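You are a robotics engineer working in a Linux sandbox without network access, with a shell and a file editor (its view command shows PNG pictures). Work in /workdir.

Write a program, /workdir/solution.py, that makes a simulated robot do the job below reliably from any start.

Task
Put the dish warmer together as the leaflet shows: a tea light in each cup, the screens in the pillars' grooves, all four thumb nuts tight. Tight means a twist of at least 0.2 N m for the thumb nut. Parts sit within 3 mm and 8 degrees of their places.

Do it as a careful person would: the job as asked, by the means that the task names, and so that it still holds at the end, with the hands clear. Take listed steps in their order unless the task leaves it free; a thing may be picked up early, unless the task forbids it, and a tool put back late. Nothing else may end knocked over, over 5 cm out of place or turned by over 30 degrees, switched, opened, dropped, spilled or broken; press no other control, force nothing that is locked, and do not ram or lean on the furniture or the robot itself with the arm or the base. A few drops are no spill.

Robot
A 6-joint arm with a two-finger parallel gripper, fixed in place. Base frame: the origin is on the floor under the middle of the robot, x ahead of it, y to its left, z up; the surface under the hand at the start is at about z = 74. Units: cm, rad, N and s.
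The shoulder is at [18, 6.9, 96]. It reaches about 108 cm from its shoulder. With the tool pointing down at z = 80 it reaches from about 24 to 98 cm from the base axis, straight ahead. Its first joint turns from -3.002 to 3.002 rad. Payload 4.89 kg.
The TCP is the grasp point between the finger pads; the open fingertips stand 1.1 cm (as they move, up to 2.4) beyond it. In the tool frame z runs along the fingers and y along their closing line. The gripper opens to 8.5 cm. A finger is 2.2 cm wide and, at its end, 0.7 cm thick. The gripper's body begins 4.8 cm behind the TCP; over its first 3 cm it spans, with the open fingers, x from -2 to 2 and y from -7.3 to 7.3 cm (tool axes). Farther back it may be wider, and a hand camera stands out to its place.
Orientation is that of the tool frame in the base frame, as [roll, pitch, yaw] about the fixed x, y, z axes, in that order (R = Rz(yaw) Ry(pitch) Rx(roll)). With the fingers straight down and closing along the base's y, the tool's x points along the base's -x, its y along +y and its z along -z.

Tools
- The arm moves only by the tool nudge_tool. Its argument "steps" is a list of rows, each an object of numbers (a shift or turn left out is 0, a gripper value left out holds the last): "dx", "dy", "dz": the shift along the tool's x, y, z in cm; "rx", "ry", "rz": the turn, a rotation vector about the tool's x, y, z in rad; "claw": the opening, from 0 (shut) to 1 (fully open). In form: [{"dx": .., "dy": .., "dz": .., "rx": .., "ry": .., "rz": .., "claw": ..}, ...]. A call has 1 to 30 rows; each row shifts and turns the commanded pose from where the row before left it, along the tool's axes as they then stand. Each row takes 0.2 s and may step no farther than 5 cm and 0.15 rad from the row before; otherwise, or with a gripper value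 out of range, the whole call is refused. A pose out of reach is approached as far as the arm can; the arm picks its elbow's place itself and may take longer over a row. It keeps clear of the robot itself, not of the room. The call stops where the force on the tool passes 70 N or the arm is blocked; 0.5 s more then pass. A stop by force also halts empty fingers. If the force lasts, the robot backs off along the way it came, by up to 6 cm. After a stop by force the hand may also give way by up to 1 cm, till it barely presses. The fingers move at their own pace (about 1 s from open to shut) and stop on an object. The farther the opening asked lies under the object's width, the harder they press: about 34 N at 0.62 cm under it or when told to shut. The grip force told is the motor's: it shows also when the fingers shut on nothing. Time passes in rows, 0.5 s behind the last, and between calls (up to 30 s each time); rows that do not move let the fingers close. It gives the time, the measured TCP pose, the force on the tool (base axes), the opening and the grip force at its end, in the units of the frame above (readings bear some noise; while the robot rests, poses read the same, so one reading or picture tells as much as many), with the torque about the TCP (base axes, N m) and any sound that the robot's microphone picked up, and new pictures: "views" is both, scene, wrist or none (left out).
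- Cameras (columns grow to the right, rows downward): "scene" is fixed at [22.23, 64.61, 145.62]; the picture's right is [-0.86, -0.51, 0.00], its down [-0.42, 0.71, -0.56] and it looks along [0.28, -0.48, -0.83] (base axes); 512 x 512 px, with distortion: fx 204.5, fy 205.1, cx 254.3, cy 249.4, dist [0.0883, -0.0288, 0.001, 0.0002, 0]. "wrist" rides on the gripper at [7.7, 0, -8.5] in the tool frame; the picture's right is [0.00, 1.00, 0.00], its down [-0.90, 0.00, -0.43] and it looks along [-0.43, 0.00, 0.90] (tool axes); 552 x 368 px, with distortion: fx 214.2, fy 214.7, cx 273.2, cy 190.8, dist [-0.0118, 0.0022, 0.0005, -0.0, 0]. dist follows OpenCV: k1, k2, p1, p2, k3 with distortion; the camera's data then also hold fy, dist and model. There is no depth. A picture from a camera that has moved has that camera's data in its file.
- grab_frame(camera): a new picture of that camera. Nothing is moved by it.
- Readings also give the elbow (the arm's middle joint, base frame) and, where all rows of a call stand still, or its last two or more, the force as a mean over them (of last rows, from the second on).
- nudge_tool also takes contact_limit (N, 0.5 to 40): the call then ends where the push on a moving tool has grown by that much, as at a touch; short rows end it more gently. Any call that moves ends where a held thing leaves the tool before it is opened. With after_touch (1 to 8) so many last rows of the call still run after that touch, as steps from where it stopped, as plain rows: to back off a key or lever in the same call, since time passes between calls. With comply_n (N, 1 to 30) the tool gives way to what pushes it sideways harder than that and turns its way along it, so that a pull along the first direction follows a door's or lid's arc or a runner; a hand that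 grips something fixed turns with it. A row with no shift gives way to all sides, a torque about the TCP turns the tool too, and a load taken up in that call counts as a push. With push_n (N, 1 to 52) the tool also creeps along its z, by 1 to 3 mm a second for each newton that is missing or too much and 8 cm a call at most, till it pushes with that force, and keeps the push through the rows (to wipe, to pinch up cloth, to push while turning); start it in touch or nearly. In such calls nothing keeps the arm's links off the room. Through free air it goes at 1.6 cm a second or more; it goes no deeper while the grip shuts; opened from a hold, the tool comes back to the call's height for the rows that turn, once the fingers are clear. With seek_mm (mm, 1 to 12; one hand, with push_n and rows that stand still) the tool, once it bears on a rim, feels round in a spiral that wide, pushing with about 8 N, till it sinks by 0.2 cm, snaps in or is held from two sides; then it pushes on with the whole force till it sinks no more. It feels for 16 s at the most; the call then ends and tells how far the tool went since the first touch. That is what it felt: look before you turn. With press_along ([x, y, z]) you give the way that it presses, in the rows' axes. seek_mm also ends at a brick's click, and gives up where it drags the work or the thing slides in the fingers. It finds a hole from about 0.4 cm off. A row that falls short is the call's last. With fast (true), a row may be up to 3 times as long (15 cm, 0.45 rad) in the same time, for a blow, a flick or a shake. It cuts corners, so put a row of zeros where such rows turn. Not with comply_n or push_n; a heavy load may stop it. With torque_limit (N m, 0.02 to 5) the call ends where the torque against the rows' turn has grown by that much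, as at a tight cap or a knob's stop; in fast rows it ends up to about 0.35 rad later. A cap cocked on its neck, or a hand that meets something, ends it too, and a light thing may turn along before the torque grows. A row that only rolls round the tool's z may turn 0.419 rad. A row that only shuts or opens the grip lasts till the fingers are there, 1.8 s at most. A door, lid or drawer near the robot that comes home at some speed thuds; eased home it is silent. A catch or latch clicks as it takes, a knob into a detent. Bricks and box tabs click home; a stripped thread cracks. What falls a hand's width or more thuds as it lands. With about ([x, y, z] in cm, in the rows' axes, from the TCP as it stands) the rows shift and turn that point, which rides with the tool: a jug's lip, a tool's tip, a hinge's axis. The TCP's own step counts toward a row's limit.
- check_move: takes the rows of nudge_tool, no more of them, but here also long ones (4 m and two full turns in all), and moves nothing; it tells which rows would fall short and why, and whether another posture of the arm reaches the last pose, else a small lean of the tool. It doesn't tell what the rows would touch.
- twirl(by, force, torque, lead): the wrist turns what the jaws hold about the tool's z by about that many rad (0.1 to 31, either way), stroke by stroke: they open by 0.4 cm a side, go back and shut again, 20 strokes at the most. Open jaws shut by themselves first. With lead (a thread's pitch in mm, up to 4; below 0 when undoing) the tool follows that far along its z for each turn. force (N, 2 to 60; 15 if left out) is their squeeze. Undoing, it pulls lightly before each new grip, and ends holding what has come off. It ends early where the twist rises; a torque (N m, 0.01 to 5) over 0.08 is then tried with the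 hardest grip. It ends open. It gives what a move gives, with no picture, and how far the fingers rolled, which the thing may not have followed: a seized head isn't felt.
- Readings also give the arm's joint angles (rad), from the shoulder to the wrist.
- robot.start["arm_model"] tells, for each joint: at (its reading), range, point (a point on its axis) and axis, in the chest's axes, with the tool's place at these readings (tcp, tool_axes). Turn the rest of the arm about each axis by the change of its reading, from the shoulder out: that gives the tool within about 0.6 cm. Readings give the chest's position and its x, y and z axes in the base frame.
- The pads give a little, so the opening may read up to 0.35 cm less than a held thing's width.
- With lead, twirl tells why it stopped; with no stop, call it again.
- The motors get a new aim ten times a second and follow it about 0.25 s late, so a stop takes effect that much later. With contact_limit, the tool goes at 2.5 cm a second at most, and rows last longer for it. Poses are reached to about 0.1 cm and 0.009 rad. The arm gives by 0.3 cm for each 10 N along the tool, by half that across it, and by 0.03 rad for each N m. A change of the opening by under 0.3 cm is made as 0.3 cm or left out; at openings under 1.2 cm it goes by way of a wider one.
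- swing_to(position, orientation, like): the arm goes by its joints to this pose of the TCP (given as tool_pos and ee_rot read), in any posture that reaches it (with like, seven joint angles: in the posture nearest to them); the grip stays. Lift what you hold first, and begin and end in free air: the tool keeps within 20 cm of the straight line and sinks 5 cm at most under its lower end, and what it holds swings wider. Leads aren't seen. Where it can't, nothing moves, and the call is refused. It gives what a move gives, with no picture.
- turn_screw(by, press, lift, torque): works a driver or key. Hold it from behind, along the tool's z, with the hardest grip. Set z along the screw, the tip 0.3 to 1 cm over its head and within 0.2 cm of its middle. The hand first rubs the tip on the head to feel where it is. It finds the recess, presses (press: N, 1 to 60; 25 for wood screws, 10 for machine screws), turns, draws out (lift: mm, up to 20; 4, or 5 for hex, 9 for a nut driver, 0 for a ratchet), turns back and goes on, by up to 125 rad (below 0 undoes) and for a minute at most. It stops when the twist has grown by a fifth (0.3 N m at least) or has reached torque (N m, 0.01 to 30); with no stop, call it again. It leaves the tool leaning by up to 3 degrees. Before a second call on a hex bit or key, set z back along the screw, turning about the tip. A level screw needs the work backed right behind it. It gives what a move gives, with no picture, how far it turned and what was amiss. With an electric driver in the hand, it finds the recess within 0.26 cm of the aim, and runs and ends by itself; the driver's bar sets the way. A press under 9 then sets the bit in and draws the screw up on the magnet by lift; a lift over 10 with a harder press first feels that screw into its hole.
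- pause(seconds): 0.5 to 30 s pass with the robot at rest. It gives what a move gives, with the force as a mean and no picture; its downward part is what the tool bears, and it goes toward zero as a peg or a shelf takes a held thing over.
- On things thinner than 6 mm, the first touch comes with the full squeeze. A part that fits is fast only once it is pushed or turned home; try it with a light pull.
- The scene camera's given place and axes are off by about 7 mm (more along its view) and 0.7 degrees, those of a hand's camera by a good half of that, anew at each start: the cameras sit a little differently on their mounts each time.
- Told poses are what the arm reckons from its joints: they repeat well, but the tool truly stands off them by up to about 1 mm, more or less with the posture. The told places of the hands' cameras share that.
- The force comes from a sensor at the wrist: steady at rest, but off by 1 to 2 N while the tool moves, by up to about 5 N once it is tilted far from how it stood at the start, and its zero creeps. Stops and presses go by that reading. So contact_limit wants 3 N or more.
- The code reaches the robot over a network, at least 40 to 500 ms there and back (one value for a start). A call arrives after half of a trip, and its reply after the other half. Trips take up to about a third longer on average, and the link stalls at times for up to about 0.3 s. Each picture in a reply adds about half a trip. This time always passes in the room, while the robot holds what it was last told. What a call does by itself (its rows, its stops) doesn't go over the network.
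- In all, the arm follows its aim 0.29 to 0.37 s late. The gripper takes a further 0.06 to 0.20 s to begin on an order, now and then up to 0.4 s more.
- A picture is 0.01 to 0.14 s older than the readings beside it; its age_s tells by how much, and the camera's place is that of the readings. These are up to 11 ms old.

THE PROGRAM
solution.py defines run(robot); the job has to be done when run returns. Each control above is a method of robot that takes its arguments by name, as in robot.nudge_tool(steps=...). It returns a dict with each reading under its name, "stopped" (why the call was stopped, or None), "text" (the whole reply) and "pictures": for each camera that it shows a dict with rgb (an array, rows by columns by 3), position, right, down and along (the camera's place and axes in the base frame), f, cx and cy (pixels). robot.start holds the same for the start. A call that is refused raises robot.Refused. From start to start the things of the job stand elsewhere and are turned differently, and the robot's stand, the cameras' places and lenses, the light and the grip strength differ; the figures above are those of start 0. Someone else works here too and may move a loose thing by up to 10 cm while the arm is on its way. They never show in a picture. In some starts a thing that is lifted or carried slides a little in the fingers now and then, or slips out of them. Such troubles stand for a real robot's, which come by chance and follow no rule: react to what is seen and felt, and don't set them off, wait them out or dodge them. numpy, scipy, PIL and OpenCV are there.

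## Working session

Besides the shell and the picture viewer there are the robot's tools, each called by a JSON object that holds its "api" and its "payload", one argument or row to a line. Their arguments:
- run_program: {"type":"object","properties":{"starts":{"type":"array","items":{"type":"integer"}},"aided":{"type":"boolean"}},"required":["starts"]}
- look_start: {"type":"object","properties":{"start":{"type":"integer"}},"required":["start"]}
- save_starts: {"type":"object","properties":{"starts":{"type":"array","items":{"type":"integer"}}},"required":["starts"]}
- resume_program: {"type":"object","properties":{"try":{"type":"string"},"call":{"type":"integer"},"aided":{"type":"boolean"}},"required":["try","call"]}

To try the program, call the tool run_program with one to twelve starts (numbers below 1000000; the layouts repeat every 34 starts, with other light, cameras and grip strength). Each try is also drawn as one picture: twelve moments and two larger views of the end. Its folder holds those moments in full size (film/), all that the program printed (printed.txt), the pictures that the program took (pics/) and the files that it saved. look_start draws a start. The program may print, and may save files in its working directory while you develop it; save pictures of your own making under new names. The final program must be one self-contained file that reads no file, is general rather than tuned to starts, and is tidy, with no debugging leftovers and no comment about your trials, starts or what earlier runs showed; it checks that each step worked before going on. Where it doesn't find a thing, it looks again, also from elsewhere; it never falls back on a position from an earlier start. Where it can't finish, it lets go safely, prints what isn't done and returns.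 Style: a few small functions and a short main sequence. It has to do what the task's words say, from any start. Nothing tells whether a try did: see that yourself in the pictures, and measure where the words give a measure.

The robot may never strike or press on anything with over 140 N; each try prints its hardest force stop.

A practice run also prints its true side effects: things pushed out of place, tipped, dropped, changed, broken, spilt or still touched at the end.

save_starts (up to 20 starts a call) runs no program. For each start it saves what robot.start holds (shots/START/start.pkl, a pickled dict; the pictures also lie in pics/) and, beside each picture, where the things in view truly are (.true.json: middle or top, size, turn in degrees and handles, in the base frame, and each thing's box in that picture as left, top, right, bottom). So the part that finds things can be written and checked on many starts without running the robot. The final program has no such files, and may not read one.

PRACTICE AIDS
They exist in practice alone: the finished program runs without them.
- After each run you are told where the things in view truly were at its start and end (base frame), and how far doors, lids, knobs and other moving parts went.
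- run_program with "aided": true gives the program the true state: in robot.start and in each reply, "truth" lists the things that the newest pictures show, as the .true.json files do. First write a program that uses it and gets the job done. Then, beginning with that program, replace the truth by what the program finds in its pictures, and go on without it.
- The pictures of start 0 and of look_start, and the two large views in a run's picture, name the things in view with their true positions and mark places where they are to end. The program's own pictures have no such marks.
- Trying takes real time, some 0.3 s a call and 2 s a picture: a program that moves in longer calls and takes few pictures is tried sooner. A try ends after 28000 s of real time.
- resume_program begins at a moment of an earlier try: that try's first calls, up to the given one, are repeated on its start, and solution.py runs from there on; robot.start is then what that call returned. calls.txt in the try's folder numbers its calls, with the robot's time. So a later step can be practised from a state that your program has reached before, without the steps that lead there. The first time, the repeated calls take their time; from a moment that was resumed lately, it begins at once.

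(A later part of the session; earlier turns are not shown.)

View /workdir/dev/out/a.jpg

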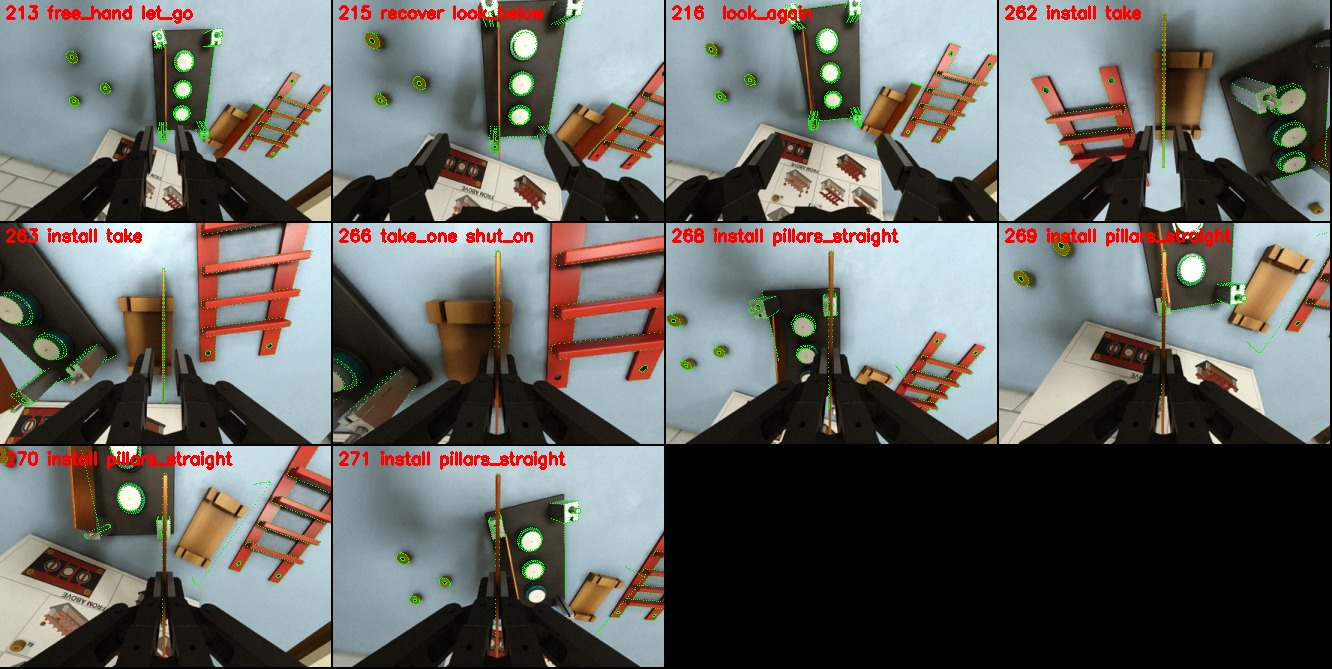

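```bash
cd /workdir; wc -l dev/src/*.py; cat dev/build.sh; cat dev/rs.sh; cat dev/src/a_geom.py dev/src/b_arm.py
```

```text
   82 dev/src/a_geom.py
  161 dev/src/b_arm.py
  208 dev/src/c_parts.py
  153 dev/src/d_view.py
  126 dev/src/e_find.py
  307 dev/src/f_bench.py
  410 dev/src/g_hand.py
  368 dev/src/h_job.py
 1815 total
#!/bin/sh
cd /workdir; cat dev/src/*.py dev/hooks.py > solution.py; python -c "import solution"; rm -rf __pycache__
#!/bin/sh
# rs.sh run call seed drops
cd /workdir; (echo "def get_bearings(bench):
    restore(bench, BLOB); look_again(bench)"; cat dev/chaos_screen.py; echo "SEED, DROPS = $3, $4") > dev/res_screen.py; python3 dev/mkres.py $1 $2 dev/res_screen.py; python3 -c "import solution"
"""Puts the dish warmer together: cups, tea lights, pillars, screens, grate and thumb nuts.

Lengths are in cm and angles in rad. A pose is a 4 x 4 matrix in the robot's base frame. The origin
of a part is the middle of its underside (of a pillar: the middle of the bore), with z up.
"""
import itertools
import math

import cv2
import numpy as np
from scipy.spatial.transform import Rotation

TABLE = 74.0
UP = np.array([0.0, 0.0, 1.0])
SIGNS = list(itertools.product((1, -1), repeat=2))


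class Trouble(Exception):
    """A step did not work out; the message tells what was seen or felt."""


# ---------------------------------------------------------------- poses

def pose(place=(0, 0, 0), turn=(0, 0, 0)):
    matrix = np.eye(4)
    matrix[:3, :3] = cv2.Rodrigues(np.array(turn, float))[0]
    matrix[:3, 3] = place
    return matrix


def upright(x, y, z, yaw=0.0):
    return pose((x, y, z), (0, 0, yaw))


def shifted(frame, by):
    return pose(by) @ frame


def raised(frame, by):
    return shifted(frame, by * UP)


def inverse(frame):
    return np.linalg.inv(frame)


def carry(frame, points):
    return np.asarray(points) @ frame[:3, :3].T + frame[:3, 3]


def turn_of(frame):
    return Rotation.from_matrix(frame[:3, :3]).as_rotvec()


def yaw_of(frame):
    return math.atan2(frame[1, 0], frame[0, 0])


def wrap(angle, period=2 * math.pi):
    return (angle + period / 2) % period - period / 2


def heading(yaw):
    return np.array([math.cos(yaw), math.sin(yaw), 0.0])


def apart(a, b):
    """Level distance between two poses."""
    return math.dist(a[:2, 3], b[:2, 3])


def hand_pose(place, yaw, lean=(0, 0, 0)):
    """The tool pointing down with its camera facing along yaw, the fingertips swung out by lean."""
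    return pose(place, np.cross(lean, UP)) @ pose(turn=yaw * UP) @ np.diag([-1.0, 1, -1, 1])


def yaw_and_lean(tool):
    out = tool[:3, 2] * (1, 1, 0)
    lean = out / np.sinc(math.acos(np.clip(-tool[2, 2], -1, 1)) / math.pi)
    level = pose(turn=np.cross(UP, lean)) @ tool
    return math.atan2(-level[1, 0], -level[0, 0]), lean


# ---------------------------------------------------------------- the arm

SHOULDER = np.array([6.0, 0.0, 96.0])
SIDE_OFFSET, WRIST_LINK, HAND_LENGTH, STRETCH = 13.4, 10.04, 24.18, 81.7
FULL_OPENING = 8.5


def azimuth(place):
    return math.atan2(place[1] - SHOULDER[1], place[0] - SHOULDER[0])


def posture(tool):
    """First and last joint angle, the reach left over, and the middles of the wrist's housings."""
    wrist = tool[:3, 3] - HAND_LENGTH * tool[:3, 2]
    first = azimuth(wrist) - math.asin(min(1, SIDE_OFFSET / math.dist(wrist[:2], SHOULDER[:2])))
    side = heading(first + math.pi / 2)
    link = np.cross(tool[:3, 2], side)
    link /= np.linalg.norm(link)
    knuckle = wrist - WRIST_LINK * link
    forearm = knuckle - SIDE_OFFSET * side
    last = math.atan2(-link @ tool[:3, 1], -link @ tool[:3, 0])
    return first, -last, STRETCH - math.dist(forearm, SHOULDER), np.array([wrist, knuckle, forearm])


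def reachable(*tools, spare=0.6):
    return all(abs(last) < 2.95 and spare < left < 58 and housings[:, 2].min() > TABLE + 8
               for _, last, left, housings in map(posture, tools))


def straight_way(start, goal, step=4.5):
    """Poses from start to goal, turning the way that the last joint's range allows."""
    (yaw, lean), (end_yaw, end_lean) = yaw_and_lean(start), yaw_and_lean(goal)
    (first, last), (end_first, end_last) = posture(start)[:2], posture(goal)[:2]
    swing = end_first - first - end_last + last
    swing += wrap(end_yaw - yaw - swing)
    shift = goal[:3, 3] - start[:3, 3]
    count = math.ceil(max(np.linalg.norm(shift) / step, 0.5,
                          math.hypot(swing, 1.3 * np.linalg.norm(end_lean - lean)) / 0.135))
    return [hand_pose(start[:3, 3] + s * shift, yaw + s * swing, lean + s * (end_lean - lean))
            for s in np.linspace(0, 1, count + 1)]


def tip_depth(opening):
    """How far the fingertips stand beyond the TCP."""
    return float(np.interp(opening, (2.7, 3.8, 4.8, 6.5, 7.5, 8.5), (2.42, 2.3, 2.14, 1.8, 1.5, 1.11)))


def hand_boxes(opening):
    """Boxes round the fingers, their links, the body and the camera, in the tool frame."""
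    half, tip = opening / 2, tip_depth(opening)
    finger = [((-1.1, half, tip - 3.9), (1.1, half + 0.9, tip)),
              ((-1.4, half + 0.3, tip - 4.5), (1.4, half + 1.5, tip - 0.9)),
              ((-1.9, half, -5.5), (1.9, min(half + 4.0, 7.3), tip - 3.6))]
    mirrored = [((lo[0], -hi[1], lo[2]), (hi[0], -lo[1], hi[2])) for lo, hi in finger]
    body = [((-2, -7.3, -9), (2, 7.3, -4.8)), ((-6, -4, -22), (4, 4, -7)), ((4, -2.3, -12), (10.3, 2.3, -7.2))]
    return np.array(finger + mirrored + body)


def lowest(tool, boxes):
    """The height of the lowest corner of boxes in the tool frame."""
    return tool[2, 3] + (boxes * tool[2, :3]).min(1).sum(1).min()


def clearance(tool, boxes, cloud):
    """How far the hand's boxes and the wrist stay from a cloud of points and from the arm's inner
    limits; below 0 out of reach."""
    if not reachable(tool):
        return -1.0
    left, housings = posture(tool)[2:]
    local = carry(inverse(tool), cloud)
    local = local[(abs(local) < abs(boxes).max((0, 1)) + 3).all(1), None]
    outside = np.maximum(np.maximum(boxes[:, 0] - local, local - boxes[:, 1]), 0)
    wrist = np.linalg.norm(cloud[cloud[:, 2] > TABLE + 3, None] - housings, axis=2)
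    return min(np.linalg.norm(outside, axis=2).min(initial=3), wrist.min(initial=10) - 7, (58 - left) / 3)


class Arm:
    """Moves the tool to absolute poses. The robot takes steps from its last aim and does not tell
    that aim, so it is estimated from the readings."""

    def __init__(self, robot):
        self.robot = robot
        self.read(robot.start)
        self.lose_aim()

    def read(self, reply):
        self.reply = reply
        self.tool = pose(reply["tool_pos"], Rotation.from_euler("xyz", reply["ee_rot"]).as_rotvec())
        self.opening = reply["gripper_width"]
        return reply

    @property
    def load(self):
        """The force and the torque on the tool."""
        return np.r_[self.reply["contact_force"], self.reply["ft_torque"]]

    def lose_aim(self):
        self.aim, self.doubt = self.tool.copy(), np.diag([0.06] * 3 + [0.004] * 3) ** 2

    def track_aim(self, goal):
        """One Kalman step: a wrong idea of the aim's turn shows as a miss that grows with the way."""
        spread = np.eye(6)
        spread[:3, 3:] = np.cross(goal[:3, 3] - self.aim[:3, 3], np.eye(3))
        doubt = spread @ self.doubt @ spread.T + np.diag([0.003] * 3 + [0.0001] * 3) ** 2
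        miss = np.r_[self.tool[:3, 3] - goal[:3, 3], turn_of(self.tool @ inverse(goal))]
        if np.linalg.norm(miss[:3]) > 0.7 or np.linalg.norm(miss[3:]) > 0.03:
            return self.lose_aim()
        gain = doubt @ np.linalg.inv(doubt + np.diag([0.04] * 3 + [0.003] * 3) ** 2)
        fix = gain @ miss
        self.aim, self.doubt = pose(turn=fix[3:]) @ goal, doubt - gain @ doubt
        self.aim[:3, 3] = goal[:3, 3] + fix[:3]

    def move(self, goal, opening=None, step=4.5, look=False, touch=None, push=None):
        """Goes straight to goal. With touch (N) it stops at a contact, and tells whether it did.
        With push (N) it keeps pressing along the fingers on the way."""
        way = straight_way(self.aim, goal, step)
        way += [way[-1]] * (2 if look else 0)
        for i in range(0, len(way) - 1, 30):
            leg = way[i:i + 31]
            rows = [dict(zip(("dx", "dy", "dz", "rx", "ry", "rz"), map(float, [*d[:3, 3], *turn_of(d)])))
                    for d in (inverse(a) @ b for a, b in zip(leg, leg[1:]))]
            if opening is not None:
                rows[0]["claw"] = float(np.clip(opening / FULL_OPENING, 0, 1))
            options = {"contact_limit": touch} if touch else {"push_n": push} if push else {}
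            if look and i + 31 >= len(way):
                options["views"] = "wrist"
            if self.read(self.robot.nudge_tool(steps=rows, **options))["stopped"]:
                return self.stopped(goal, touch)
        if touch:
            self.aim = goal.copy()
        elif push:
            self.lose_aim()
        else:
            self.track_aim(goal)
        return False

    def stopped(self, goal, touch):
        why = self.reply["stopped"]
        if not touch or "as much as was asked" not in why:
            self.lose_aim()
            raise Trouble(why)
        line = goal[:3, 3] - self.aim[:3, 3]
        line /= np.linalg.norm(line)
        self.aim = shifted(self.aim, line * (line @ (self.tool[:3, 3] - self.aim[:3, 3])))
        self.doubt[:3, :3] += np.outer(line, line) * 0.1 ** 2
        return True

    def dial(self, goal, tolerance):
        """Goes to goal until its turn is met; the arm ignores small turns, so it swings away first."""
        for _ in range(8):
            self.move(goal)
            if np.linalg.norm(turn_of(self.tool @ inverse(goal)) * (0.5, 0.5, 1)) < tolerance:
                return
            self.move(goal @ pose(turn=(0, 0, 0.04)))
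        self.move(goal)

    def fingers(self, opening, look=False):
        row = {"claw": float(np.clip(opening / FULL_OPENING, 0, 1))}
        self.read(self.robot.nudge_tool(steps=[row, {"dz": 0.0}], **({"views": "wrist"} if look else {})))
```

```bash
cd /workdir; cat dev/src/c_parts.py dev/src/d_view.py
```

```text
# ---------------------------------------------------------------- the parts

PLATE_TOP, RING_HEIGHT, ROD_TOP, CUP_FLOOR, PILLAR_HEIGHT, RAIL = 1.2, 0.5, 9.1, 0.5, 6.2, 0.5
THREAD_PITCH, RACK_TOP = 1.25, 2.1
SLOTS = [upright(0, y, 0.6) for y in (-2.5, 2.5)]
RINGS = (-6.8, 0.0, 6.8)
RODS = [(11.5 * sx, 5.5 * sy) for sx, sy in SIGNS]
BARS = (-6.8, -2.27, 2.27, 6.8)
ALL_ROUND, LENGTHWISE, CROSSWISE = np.arange(24) * math.pi / 12, (0, math.pi), (math.pi / 2, -math.pi / 2)


def circle(radius, x=0.0, y=0.0):
    angles = np.linspace(0, 2 * math.pi, int(12 + 10 * radius), endpoint=False)
    return (x, y) + radius / math.cos(angles[1] / 2) * np.c_[np.cos(angles), np.sin(angles)]


def oblong(half_x, half_y, x=0.0, y=0.0):
    return (x, y) + np.array([(-1, -1), (1, -1), (1, 1), (-1, 1)]) * (half_x, half_y)


def spread(start, end, count):
    return np.linspace(start, end, 2 * max(1, round(count)) + 1)[1::2]


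def prism(outline, low, high, spacing=0.4, posts=3, creases=True):
    """Samples of a prism's edges, posts of them on each upright one. A row holds the point, the
    tangent, the normals of the two faces, and whether the edge shows when both faces do."""
    ends = np.roll(outline, -1, axis=0)
    ways = np.array([heading(math.atan2(y, x)) for x, y in ends - outline])
    outs, rows = np.cross(ways, UP), []
    for start, end, way, out, before in zip(outline, ends, ways, outs, np.roll(outs, 1, axis=0)):
        for point in spread(start, end, max(math.dist(start, end) / spacing, 3 * (len(outline) == 4))):
            rows += [[*point, high, *way, *UP, *out, creases], [*point, low, *way, *-UP, *out, creases]]
        rows += [[*start, z, *UP, *before, *out, creases and before @ out < 0.5] for z in spread(low, high, posts)]
    return np.array(rows, float)


def rim(outline, z, facing=1):
    """Samples of a hole's edge in a face that looks up (1) or down (-1)."""
    rows = prism(outline, z, z)
    rows = rows[rows[:, 8] == facing]
    rows[:, 9:12] = rows[:, 6:9]
    return rows


def plate_edges():
    """The plate's bevelled top edge, trusted only from well inside, where it hides its own shadow."""
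    rows = prism(oblong(13.5, 7.5), 0, PLATE_TOP - 0.13, creases=False)
    rows[:, 11] = 0.24
    return rows[rows[:, 8] == 1]


def screen_edges():
    """A screen's edges. From steeply above only its bright top counts, and the ends of that fourfold."""
    rows = prism(oblong(10.4, 0.15), 0, 4.6, 0.5, 14, False)
    rows[:, [8, 11]] -= 0.5 * (rows[:, [8, 11]] == 0)
    return np.vstack([rows, *[rows[(rows[:, 8] == 1) & (abs(rows[:, 9]) > 0.5)]] * 3])


def block(outline, low, high):
    return [(*outline.min(0), low), (*outline.max(0), high)]


def round_blocks(radius, low, high):
    return [block(oblong(radius * math.cos(a), radius * math.sin(a)), low, high) for a in (0.4, 0.8, 1.2)]


class Kind:
    """One sort of part.

    edges and blocks are its shape, and period is the turn about z that leaves it the same. It is
    taken as found where the share sure of its edges shows. A pinch is (x, y, the height of the
    fingertips, the hand's yaw, width, and maybe a roll of all that about x). It is put in place by
    its pinches, and may be shifted by its handles too.
    """

    def __init__(self, name, edges, blocks, count=0, colour=None, period=0.0, sure=0.6, pinches=(), handles=()):
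        self.name, self.count, self.colour, self.period, self.sure = name, count, colour, period, sure
        self.edges, self.blocks, self.pinches, self.handles = np.vstack(edges), np.array(blocks, float), pinches, handles
        tops = [(x, y, hi[2]) for lo, hi in self.blocks for x in spread(lo[0], hi[0], 1) for y in spread(lo[1], hi[1], 1)]
        self.points = np.unique(np.vstack([self.edges[:, :3], *self.blocks, tops]), axis=0)
        self.middle = (self.points.min(0) + self.points.max(0)) / 2
        self.size = np.ptp(self.points, axis=0)
        self.large = bool(self.size.max() > 10)


def disc(name, tiers, holes, tips, **more):
    """A round part made of tiers (radius, low, high), the widest first."""
    return Kind(name, [prism(circle(radius), *heights) for radius, *heights in tiers] + holes,
                [box for tier in tiers for box in round_blocks(*tier)],
                pinches=[(0, 0, tips, yaw, 2 * tiers[0][0]) for yaw in ALL_ROUND], **more)


PILLAR_OUTLINE = np.array([(-1, -1), (1.7, -1), (1.7, -0.23), (1, -0.23), (1, 0.23), (1.7, 0.23), (1.7, 1), (-1, 1)])
GRATE_PRISMS = ([(oblong(13.5, 1.4, y=y), 0, RAIL) for y in (-5.5, 5.5)]
                + [(oblong(0.44, 6.5, x=x), RAIL, 2.3) for x in BARS])
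LEAFLET_PRISMS = [(oblong(14 - z / 2.4, 21.5, x=14 + z / 2.4), z, z + 1.5) for z in np.arange(0, 26, 1.5)]

BASE = Kind("base", [plate_edges()] + [prism(circle(0.35, *rod), PLATE_TOP, ROD_TOP, 1, 10, False) for rod in RODS],
            [block(oblong(13.3, 7.3), 0, 1.0)], 1, "dark", math.pi, 0.62,
            handles=[(0, 0, PLATE_TOP + 0.7, yaw, 4.72) for yaw in LENGTHWISE])
CUP = disc("cup", [(2.36, 0, 1.5)], [rim(circle(2.0), 1.5)], count=3, colour="teal", sure=0.6, tips=0.65)
TEA = disc("tea light", [(1.9, 0, 1.8)], [], count=3, colour="pale", sure=0.8, tips=0.7,
           handles=[(0, 0, 1.25, yaw, 3.8) for yaw in ALL_ROUND[::2]])
NUT = disc("thumb nut", [(1.32, 0.33, 1.5), (0.75, 0, 0.33)], [rim(circle(0.42), 1.5), rim(circle(0.42), 0, -1)],
           count=4, colour="brass", sure=0.75, tips=0.4)
PILLAR = Kind("pillar", [prism(PILLAR_OUTLINE, 0, PILLAR_HEIGHT, 0.3, 9),
                         rim(circle(0.44), PILLAR_HEIGHT), rim(circle(0.44), 0, -1)],
              [block(oblong(1, 1), 0, PILLAR_HEIGHT)]
              + [block(oblong(0.35, 0.385, 1.35, y), 0, PILLAR_HEIGHT) for y in (-0.615, 0.615)],
              4, "pale", 2 * math.pi, 0.65,
              [(0, 0, 3.3, yaw, 2.0) for yaw in LENGTHWISE] + [(0.35, 0, 3.3, yaw, 2.7) for yaw in CROSSWISE])
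SCREEN = Kind("screen", [screen_edges()], [block(oblong(10.4, 0.15), 0, 4.6)],
              2, "copper", math.pi, 0.75, [(-2 * math.cos(yaw), 0, 3.2, yaw, 0.3) for yaw in LENGTHWISE],
              [(x, 0, 3.4, yaw, 0.3) for x in (0, -4, 4, -6, 6) for yaw in LENGTHWISE])
SHEET = Kind("screen", [prism(oblong(10.4, 0.15), 0, 4.6, 0.5, 9, False)], SCREEN.blocks, 0, "rust", math.pi)
GRATE = Kind("grate", [prism(*part, 0.6, 1, False) for part in GRATE_PRISMS] + [rim(circle(0.47, *rod), RAIL) for rod in RODS],
             [block(*part) for part in GRATE_PRISMS], 1, "red", math.pi, 0.68,
             [(0, 0, 1.0, yaw, 5.5) for yaw in CROSSWISE],
             [(x, y, 1.0, yaw, 1.0) for x in BARS[::3] for y in (-2.5, 0, 2.5) for yaw in CROSSWISE]
             + [(*rod, 0.12, yaw, 2.8) for rod in RODS for yaw in LENGTHWISE])
RACK = Kind("rack", [prism(oblong(7, y), 0, 0.6) for y in (1, 2, 3, 4)] + [prism(oblong(1, 4, x), 0, RACK_TOP) for x in (-6, 6)],
            [block(oblong(7, 4), 0, 0.6)])
LEAFLET = Kind("leaflet", [prism(*part, 1.5, 1) for part in LEAFLET_PRISMS], [block(*part) for part in LEAFLET_PRISMS[2::4]])
KINDS = (BASE, GRATE, SCREEN, CUP, NUT, PILLAR, TEA)


class Rest:
    """One way in which a part can lie on the table: its pose there, the heights at which it shows
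    its colour, the turns at which to look for it, and the finer turns to try round each of those."""

    def __init__(self, kind, turn=(0, 0, 0), levels=(1.0,), lift=0.0):
        points = carry(pose(turn=turn), kind.points)
        length, width, height = np.ptp(points, axis=0)
        self.pose, self.levels = pose((lift - points[:, 2].min()) * UP, turn), lift + height * np.array(levels)
        period = kind.period if abs(self.pose[2, 2]) > 0.99 else 2 * math.pi
        self.yaws, self.turns = [0.0], np.arange(0, period + 0.01, math.pi / 18)
        if max(length / width, width / length) > 1.5:
            self.yaws = np.arange(0, math.pi, 0.08 if kind.large else 0.2)
        if kind.large:
            self.turns = np.linspace(-0.09, 0.09, 7)


FLIPPED, ON_EDGE, ON_BACK, ON_SIDE = (math.pi, 0, 0), (0, math.pi / 2, 0), (0, -math.pi / 2, 0), (math.pi / 2, 0, 0)
UPRIGHT_FACE = (0.3, 0.6, 0.9)
RESTS = {BASE: [Rest(BASE, levels=(0.1,))],
         GRATE: [Rest(GRATE, levels=(0.3,))],
         SCREEN: [Rest(SCREEN, levels=UPRIGHT_FACE, lift=0.6), Rest(SCREEN, ON_SIDE, lift=0.5)],
         CUP: [Rest(CUP, levels=(0.7,)), Rest(CUP, FLIPPED), Rest(CUP, ON_EDGE, UPRIGHT_FACE)],
         TEA: [Rest(TEA), Rest(TEA, ON_EDGE, (0.8,))],
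         NUT: [Rest(NUT), Rest(NUT, FLIPPED), Rest(NUT, ON_EDGE, UPRIGHT_FACE)],
         PILLAR: [Rest(PILLAR, turn) for turn in ((0, 0, 0), ON_EDGE, ON_BACK, ON_SIDE)]}


class Thing:
    """One part and where it is believed to be. Its riders sit on it, each at its seat, and move with it."""

    def __init__(self, kind, at):
        self.kind, self.seat, self.held, self.riders = kind, None, False, []
        self.pose = self.home = at

    @property
    def pose(self):
        return self._pose

    @pose.setter
    def pose(self, at):
        self._pose = at
        for rider in self.riders:
            rider.pose = at @ rider.seat

    @property
    def middle(self):
        return carry(self.pose, self.kind.middle)

    @property
    def points(self):
        return carry(self.pose, self.kind.points)

    @property
    def floor(self):
        return self.points[:, 2].min()

    @property
    def up(self):
        """The way up, in the part's own axes."""
        return self.pose[2, :3]

    @property
    def fallen(self):
        return bool(self.up[2] < 0.9)

    @property
    def sure(self):
        """The share of its edges that must show; fewer do on a part that has fallen over."""
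        return 0.5 if self.fallen else self.kind.sure

    def turned_over(self):
        return Thing(self.kind, self.pose @ pose(self.kind.size[2] * UP, FLIPPED))

    def gap(self, points):
        """How far the points lie outside the thing's bounds, seen from above."""
        level = np.array(points, float)
        level[..., 2] = self.middle[2]
        outside = abs(carry(inverse(self.pose), level) - self.kind.middle) - self.kind.size / 2
        return np.linalg.norm(np.maximum(outside, 0), axis=-1)


# ---------------------------------------------------------------- pictures

def ramp(value, zero, one):
    return np.clip((value - zero) / (one - zero), 0, 1)


def sample(image, pixels):
    if not pixels.size:
        return np.zeros(pixels.shape[:-1] + image.shape[2:])
    flat = np.asarray(pixels, np.float32).reshape(-1, pixels.shape[-2], 2)
    found = cv2.remap(image, flat, None, cv2.INTER_LINEAR)
    return found.reshape(pixels.shape[:-1] + image.shape[2:])


def colour_masks(log, clear):
    """How well each pixel matches each colour, judged against the pale blue of the table."""
    def shades(image):
        return image[..., 0] - image[..., 2], image[..., 1] - image[..., ::2].mean(-1), image.mean(-1)
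    warm, green, light = shades(log)
    blue = (clear > 0) & (abs(warm + 0.3) < 0.24) & (abs(green - 0.03) < 0.1)
    table = np.median(log[blue], axis=0) if blue.sum() > 500 else np.median(log[clear > 0], axis=0) + (-0.1, 0, 0.1)
    warm, green, light = shades(log - table)
    copper = ramp(warm, 0.7, 1.1) * ramp(green, -0.35, -0.2)
    return {"table": ramp(abs(warm), 0.17, 0.1) * ramp(abs(green), 0.12, 0.07),
            "teal": ramp(warm, 0.05, -0.15) * ramp(green, 0.08, 0.18),
            "pale": ramp(warm, 0.07, 0.16) * ramp(warm, 0.8, 0.6) * ramp(light, -0.5, -0.25),
            "brass": ramp(warm, 0.45, 0.8) * ramp(green, -0.05, 0.08),
            "copper": copper,
            "rust": copper * ramp(warm / 2 - green, 0.5, 0.65),
            "red": ramp(warm, 0.7, 1.1) * ramp(green, -0.2, -0.35),
            "dark": ramp(light, -0.3, -0.6) * ramp(warm, 0.12, 0.22) * ramp(warm, 1.0, 0.8)}


def edge_field(log):
    """The strength of the edge at each pixel, as a vector at twice the angle of its normal."""
    slope = (cv2.Sobel(log, cv2.CV_32F, 1, 0) + 1j * cv2.Sobel(log, cv2.CV_32F, 0, 1)) / 8
    doubled = (slope * slope).mean(2)
    doubled /= abs(doubled) + 0.03 ** 2
    return np.dstack([doubled.real, doubled.imag]).astype(np.float32)


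class View:
    """A picture of the wrist camera. mount is the camera's true pose relative to the told one."""

    def __init__(self, picture, tool, opening, mount):
        self.picture, self.tool = picture, tool
        self.told = pose(picture["position"])
        self.told[:3, :3] = Rotation.from_matrix(np.c_[picture["right"], picture["down"], picture["along"]]).as_matrix()
        self.camera = self.told @ mount
        rgb = picture["rgb"].astype(np.float32)
        self.light = (rgb / 255) ** 2.2
        self.clear = np.zeros(rgb.shape[:2], np.float32)
        self.clear[3:-3, 3:-3] = 1
        for box in hand_boxes(opening)[:7]:
            corners = self.project(carry(tool, list(itertools.product(*box.T))))
            cv2.fillConvexPoly(self.clear, cv2.convexHull(corners.round().astype(np.int32)), 0)
        log = np.log(cv2.GaussianBlur(rgb, (0, 0), 0.8) + 6)
        self.masks, self.field = colour_masks(log, self.clear), edge_field(log)

    def project(self, points, camera=None):
        local = carry(inverse(self.camera if camera is None else camera), points)
        x, y = (local[..., i] / np.maximum(local[..., 2], 0.01) for i in (0, 1))
        k1, k2, p1, p2, k3 = self.picture["dist"]
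        r = np.minimum(x * x + y * y, 4)
        radial = 1 + r * (k1 + r * (k2 + r * k3))
        bent = np.stack([x * radial + 2 * p1 * x * y + p2 * (r + 2 * x * x),
                         y * radial + 2 * p2 * x * y + p1 * (r + 2 * y * y)], -1)
        return bent * (self.picture["f"], self.picture["fy"]) + (self.picture["cx"] - 0.5, self.picture["cy"] - 0.5)

    def hidden(self, points, things):
        """Which points lie behind a block of one of the things."""
        covered = np.zeros(len(points), bool)
        for thing in things:
            to_part = inverse(thing.pose)
            start = carry(to_part, points)[:, None]
            ray = carry(to_part, self.camera[:3, 3]) - start + 1e-9
            low, high = ((thing.kind.blocks[:, i] + inset - start) / ray for i, inset in ((0, 0.04), (1, -0.04)))
            enter, leave = np.minimum(low, high).max(2), np.maximum(low, high).min(2)
            covered |= ((enter < leave) & (leave > 0) & (enter < 1)).any(1)
        return covered

    def outline(self, thing):
        """Points on the edges that face the camera, each with a second point a little along its edge.
        Edges at the thing's foot are lost in the shadow there."""
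        edges = thing.kind.edges
        eye = carry(inverse(thing.pose), self.camera[:3, 3]) - edges[:, :3]
        first, second = ((eye * edges[:, i:i + 3]).sum(1) > 0 for i in (6, 9))
        edges = edges[(first != second) | (first & second & (edges[:, 12] > 0))]
        pairs = carry(thing.pose, np.stack([edges[:, :3], edges[:, :3] + 0.01 * edges[:, 3:6]], 1))
        return pairs[thing.held | (thing.kind is SHEET or thing.kind is SCREEN and thing.fallen) | (pairs[:, 0, 2] > thing.floor + 0.4)]

    def edges(self, thing, others=()):
        """The edge samples of the thing and its riders in this picture: points, their normals in
        the picture, and the share of them that nothing else covers."""
        pairs = np.vstack([self.outline(thing), *(self.outline(rider)[::3] for rider in thing.riders)])
        pairs = pairs[~self.hidden(pairs[:, 0], [thing, *thing.riders])]
        points, pixels = pairs[:, 0], self.project(pairs)
        tangents = pixels[:, 1] - pixels[:, 0]
        normals = tangents[:, ::-1] * (1, -1) / (np.linalg.norm(tangents, axis=1, keepdims=True) + 1e-9)
        shown = (sample(self.clear, pixels[:, 0]) > 0.9) & ~self.hidden(points, others)
        return points[shown], normals[shown], shown.sum() / max(len(shown), 1)

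    def nearest_edges(self, pixels, normals, reach):
        """For each pixel, how far along its normal the likeliest edge lies, and that edge's contrast."""
        steps = np.arange(-reach - 1, reach + 1.01, 0.25)
        lines = pixels[:, None] + steps[:, None] * normals[:, None]
        along = (normals[:, ::-1] * (1, -1))[:, None]
        profile = sum(sample(self.light, lines + k * along) for k in (-1, 0, 1)) / 3
        profile = cv2.GaussianBlur(profile, (5, 1), 1.2)
        slope = np.linalg.norm(profile[:, 4:] - profile[:, :-4], axis=2)
        contrast = (slope / (np.linalg.norm(profile[:, 2:-2], axis=2) + 0.03))[:, 1:-1]
        before, here, after = slope[:, :-2], slope[:, 1:-1], slope[:, 2:]
        contrast = contrast * ((here >= after) & (here > before))
        offsets = steps[3:-3] + 0.125 * (after - before) / np.maximum(2 * here - before - after, 1e-6)
        best = np.arange(len(pixels)), np.argmax(contrast * np.exp(-(steps[3:-3] / reach) ** 2), axis=1)
        return np.clip(offsets[best], -reach, reach), contrast[best]


def nudged(frame, change):
    """The motion that shifts and turns by change, in the axes of frame."""
    return frame @ pose(change[:3], change[3:]) @ inverse(frame)


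def fit(thing, views, frame, doubt, others=(), mount_doubt=(0,) * 6, reaches=(3, 2, 1.5)):
    """Moves the thing so that its edges lie on those in the pictures. doubt is how far it may shift
    and turn in the axes of frame. With mount_doubt the camera's mount is corrected too."""
    doubt = np.r_[doubt, mount_doubt]
    probes = np.diag(doubt)[doubt > 0] * 1e-3
    start, cameras, total = thing.pose, [view.camera for view in views], np.zeros(len(probes))
    for reach in reaches:
        found = []
        for view in views:
            points, normals, _ = view.edges(thing, others)
            if len(points):
                pixels = view.project(points)
                moves = [view.project(carry(nudged(frame, p[:6]), points), view.camera @ pose(p[6:9], p[9:])) - pixels
                         for p in probes]
                found.append(np.c_[(*view.nearest_edges(pixels, normals, reach), (moves * normals).sum(2).T * 1e3)])
        if not found:
            return
        found = np.vstack(found)
        offsets, contrast, slopes = found[:, 0], found[:, 1], found[:, 2:]
        step = np.zeros(len(probes))
        for width in np.geomspace(reach, 0.5, 6):
            weights = ramp(contrast, 0.03, 0.2) / (1 + ((offsets - slopes @ step) / width) ** 2) ** 2 / 0.5 ** 2
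            step = np.linalg.solve(slopes.T * weights @ slopes + np.eye(len(step)), slopes.T * weights @ offsets - total)
        total += step
        change = total @ probes * 1e3
        thing.pose = nudged(frame, change[:6]) @ start
        for view, camera in zip(views, cameras):
            view.camera = camera @ pose(change[6:9], change[9:])
```

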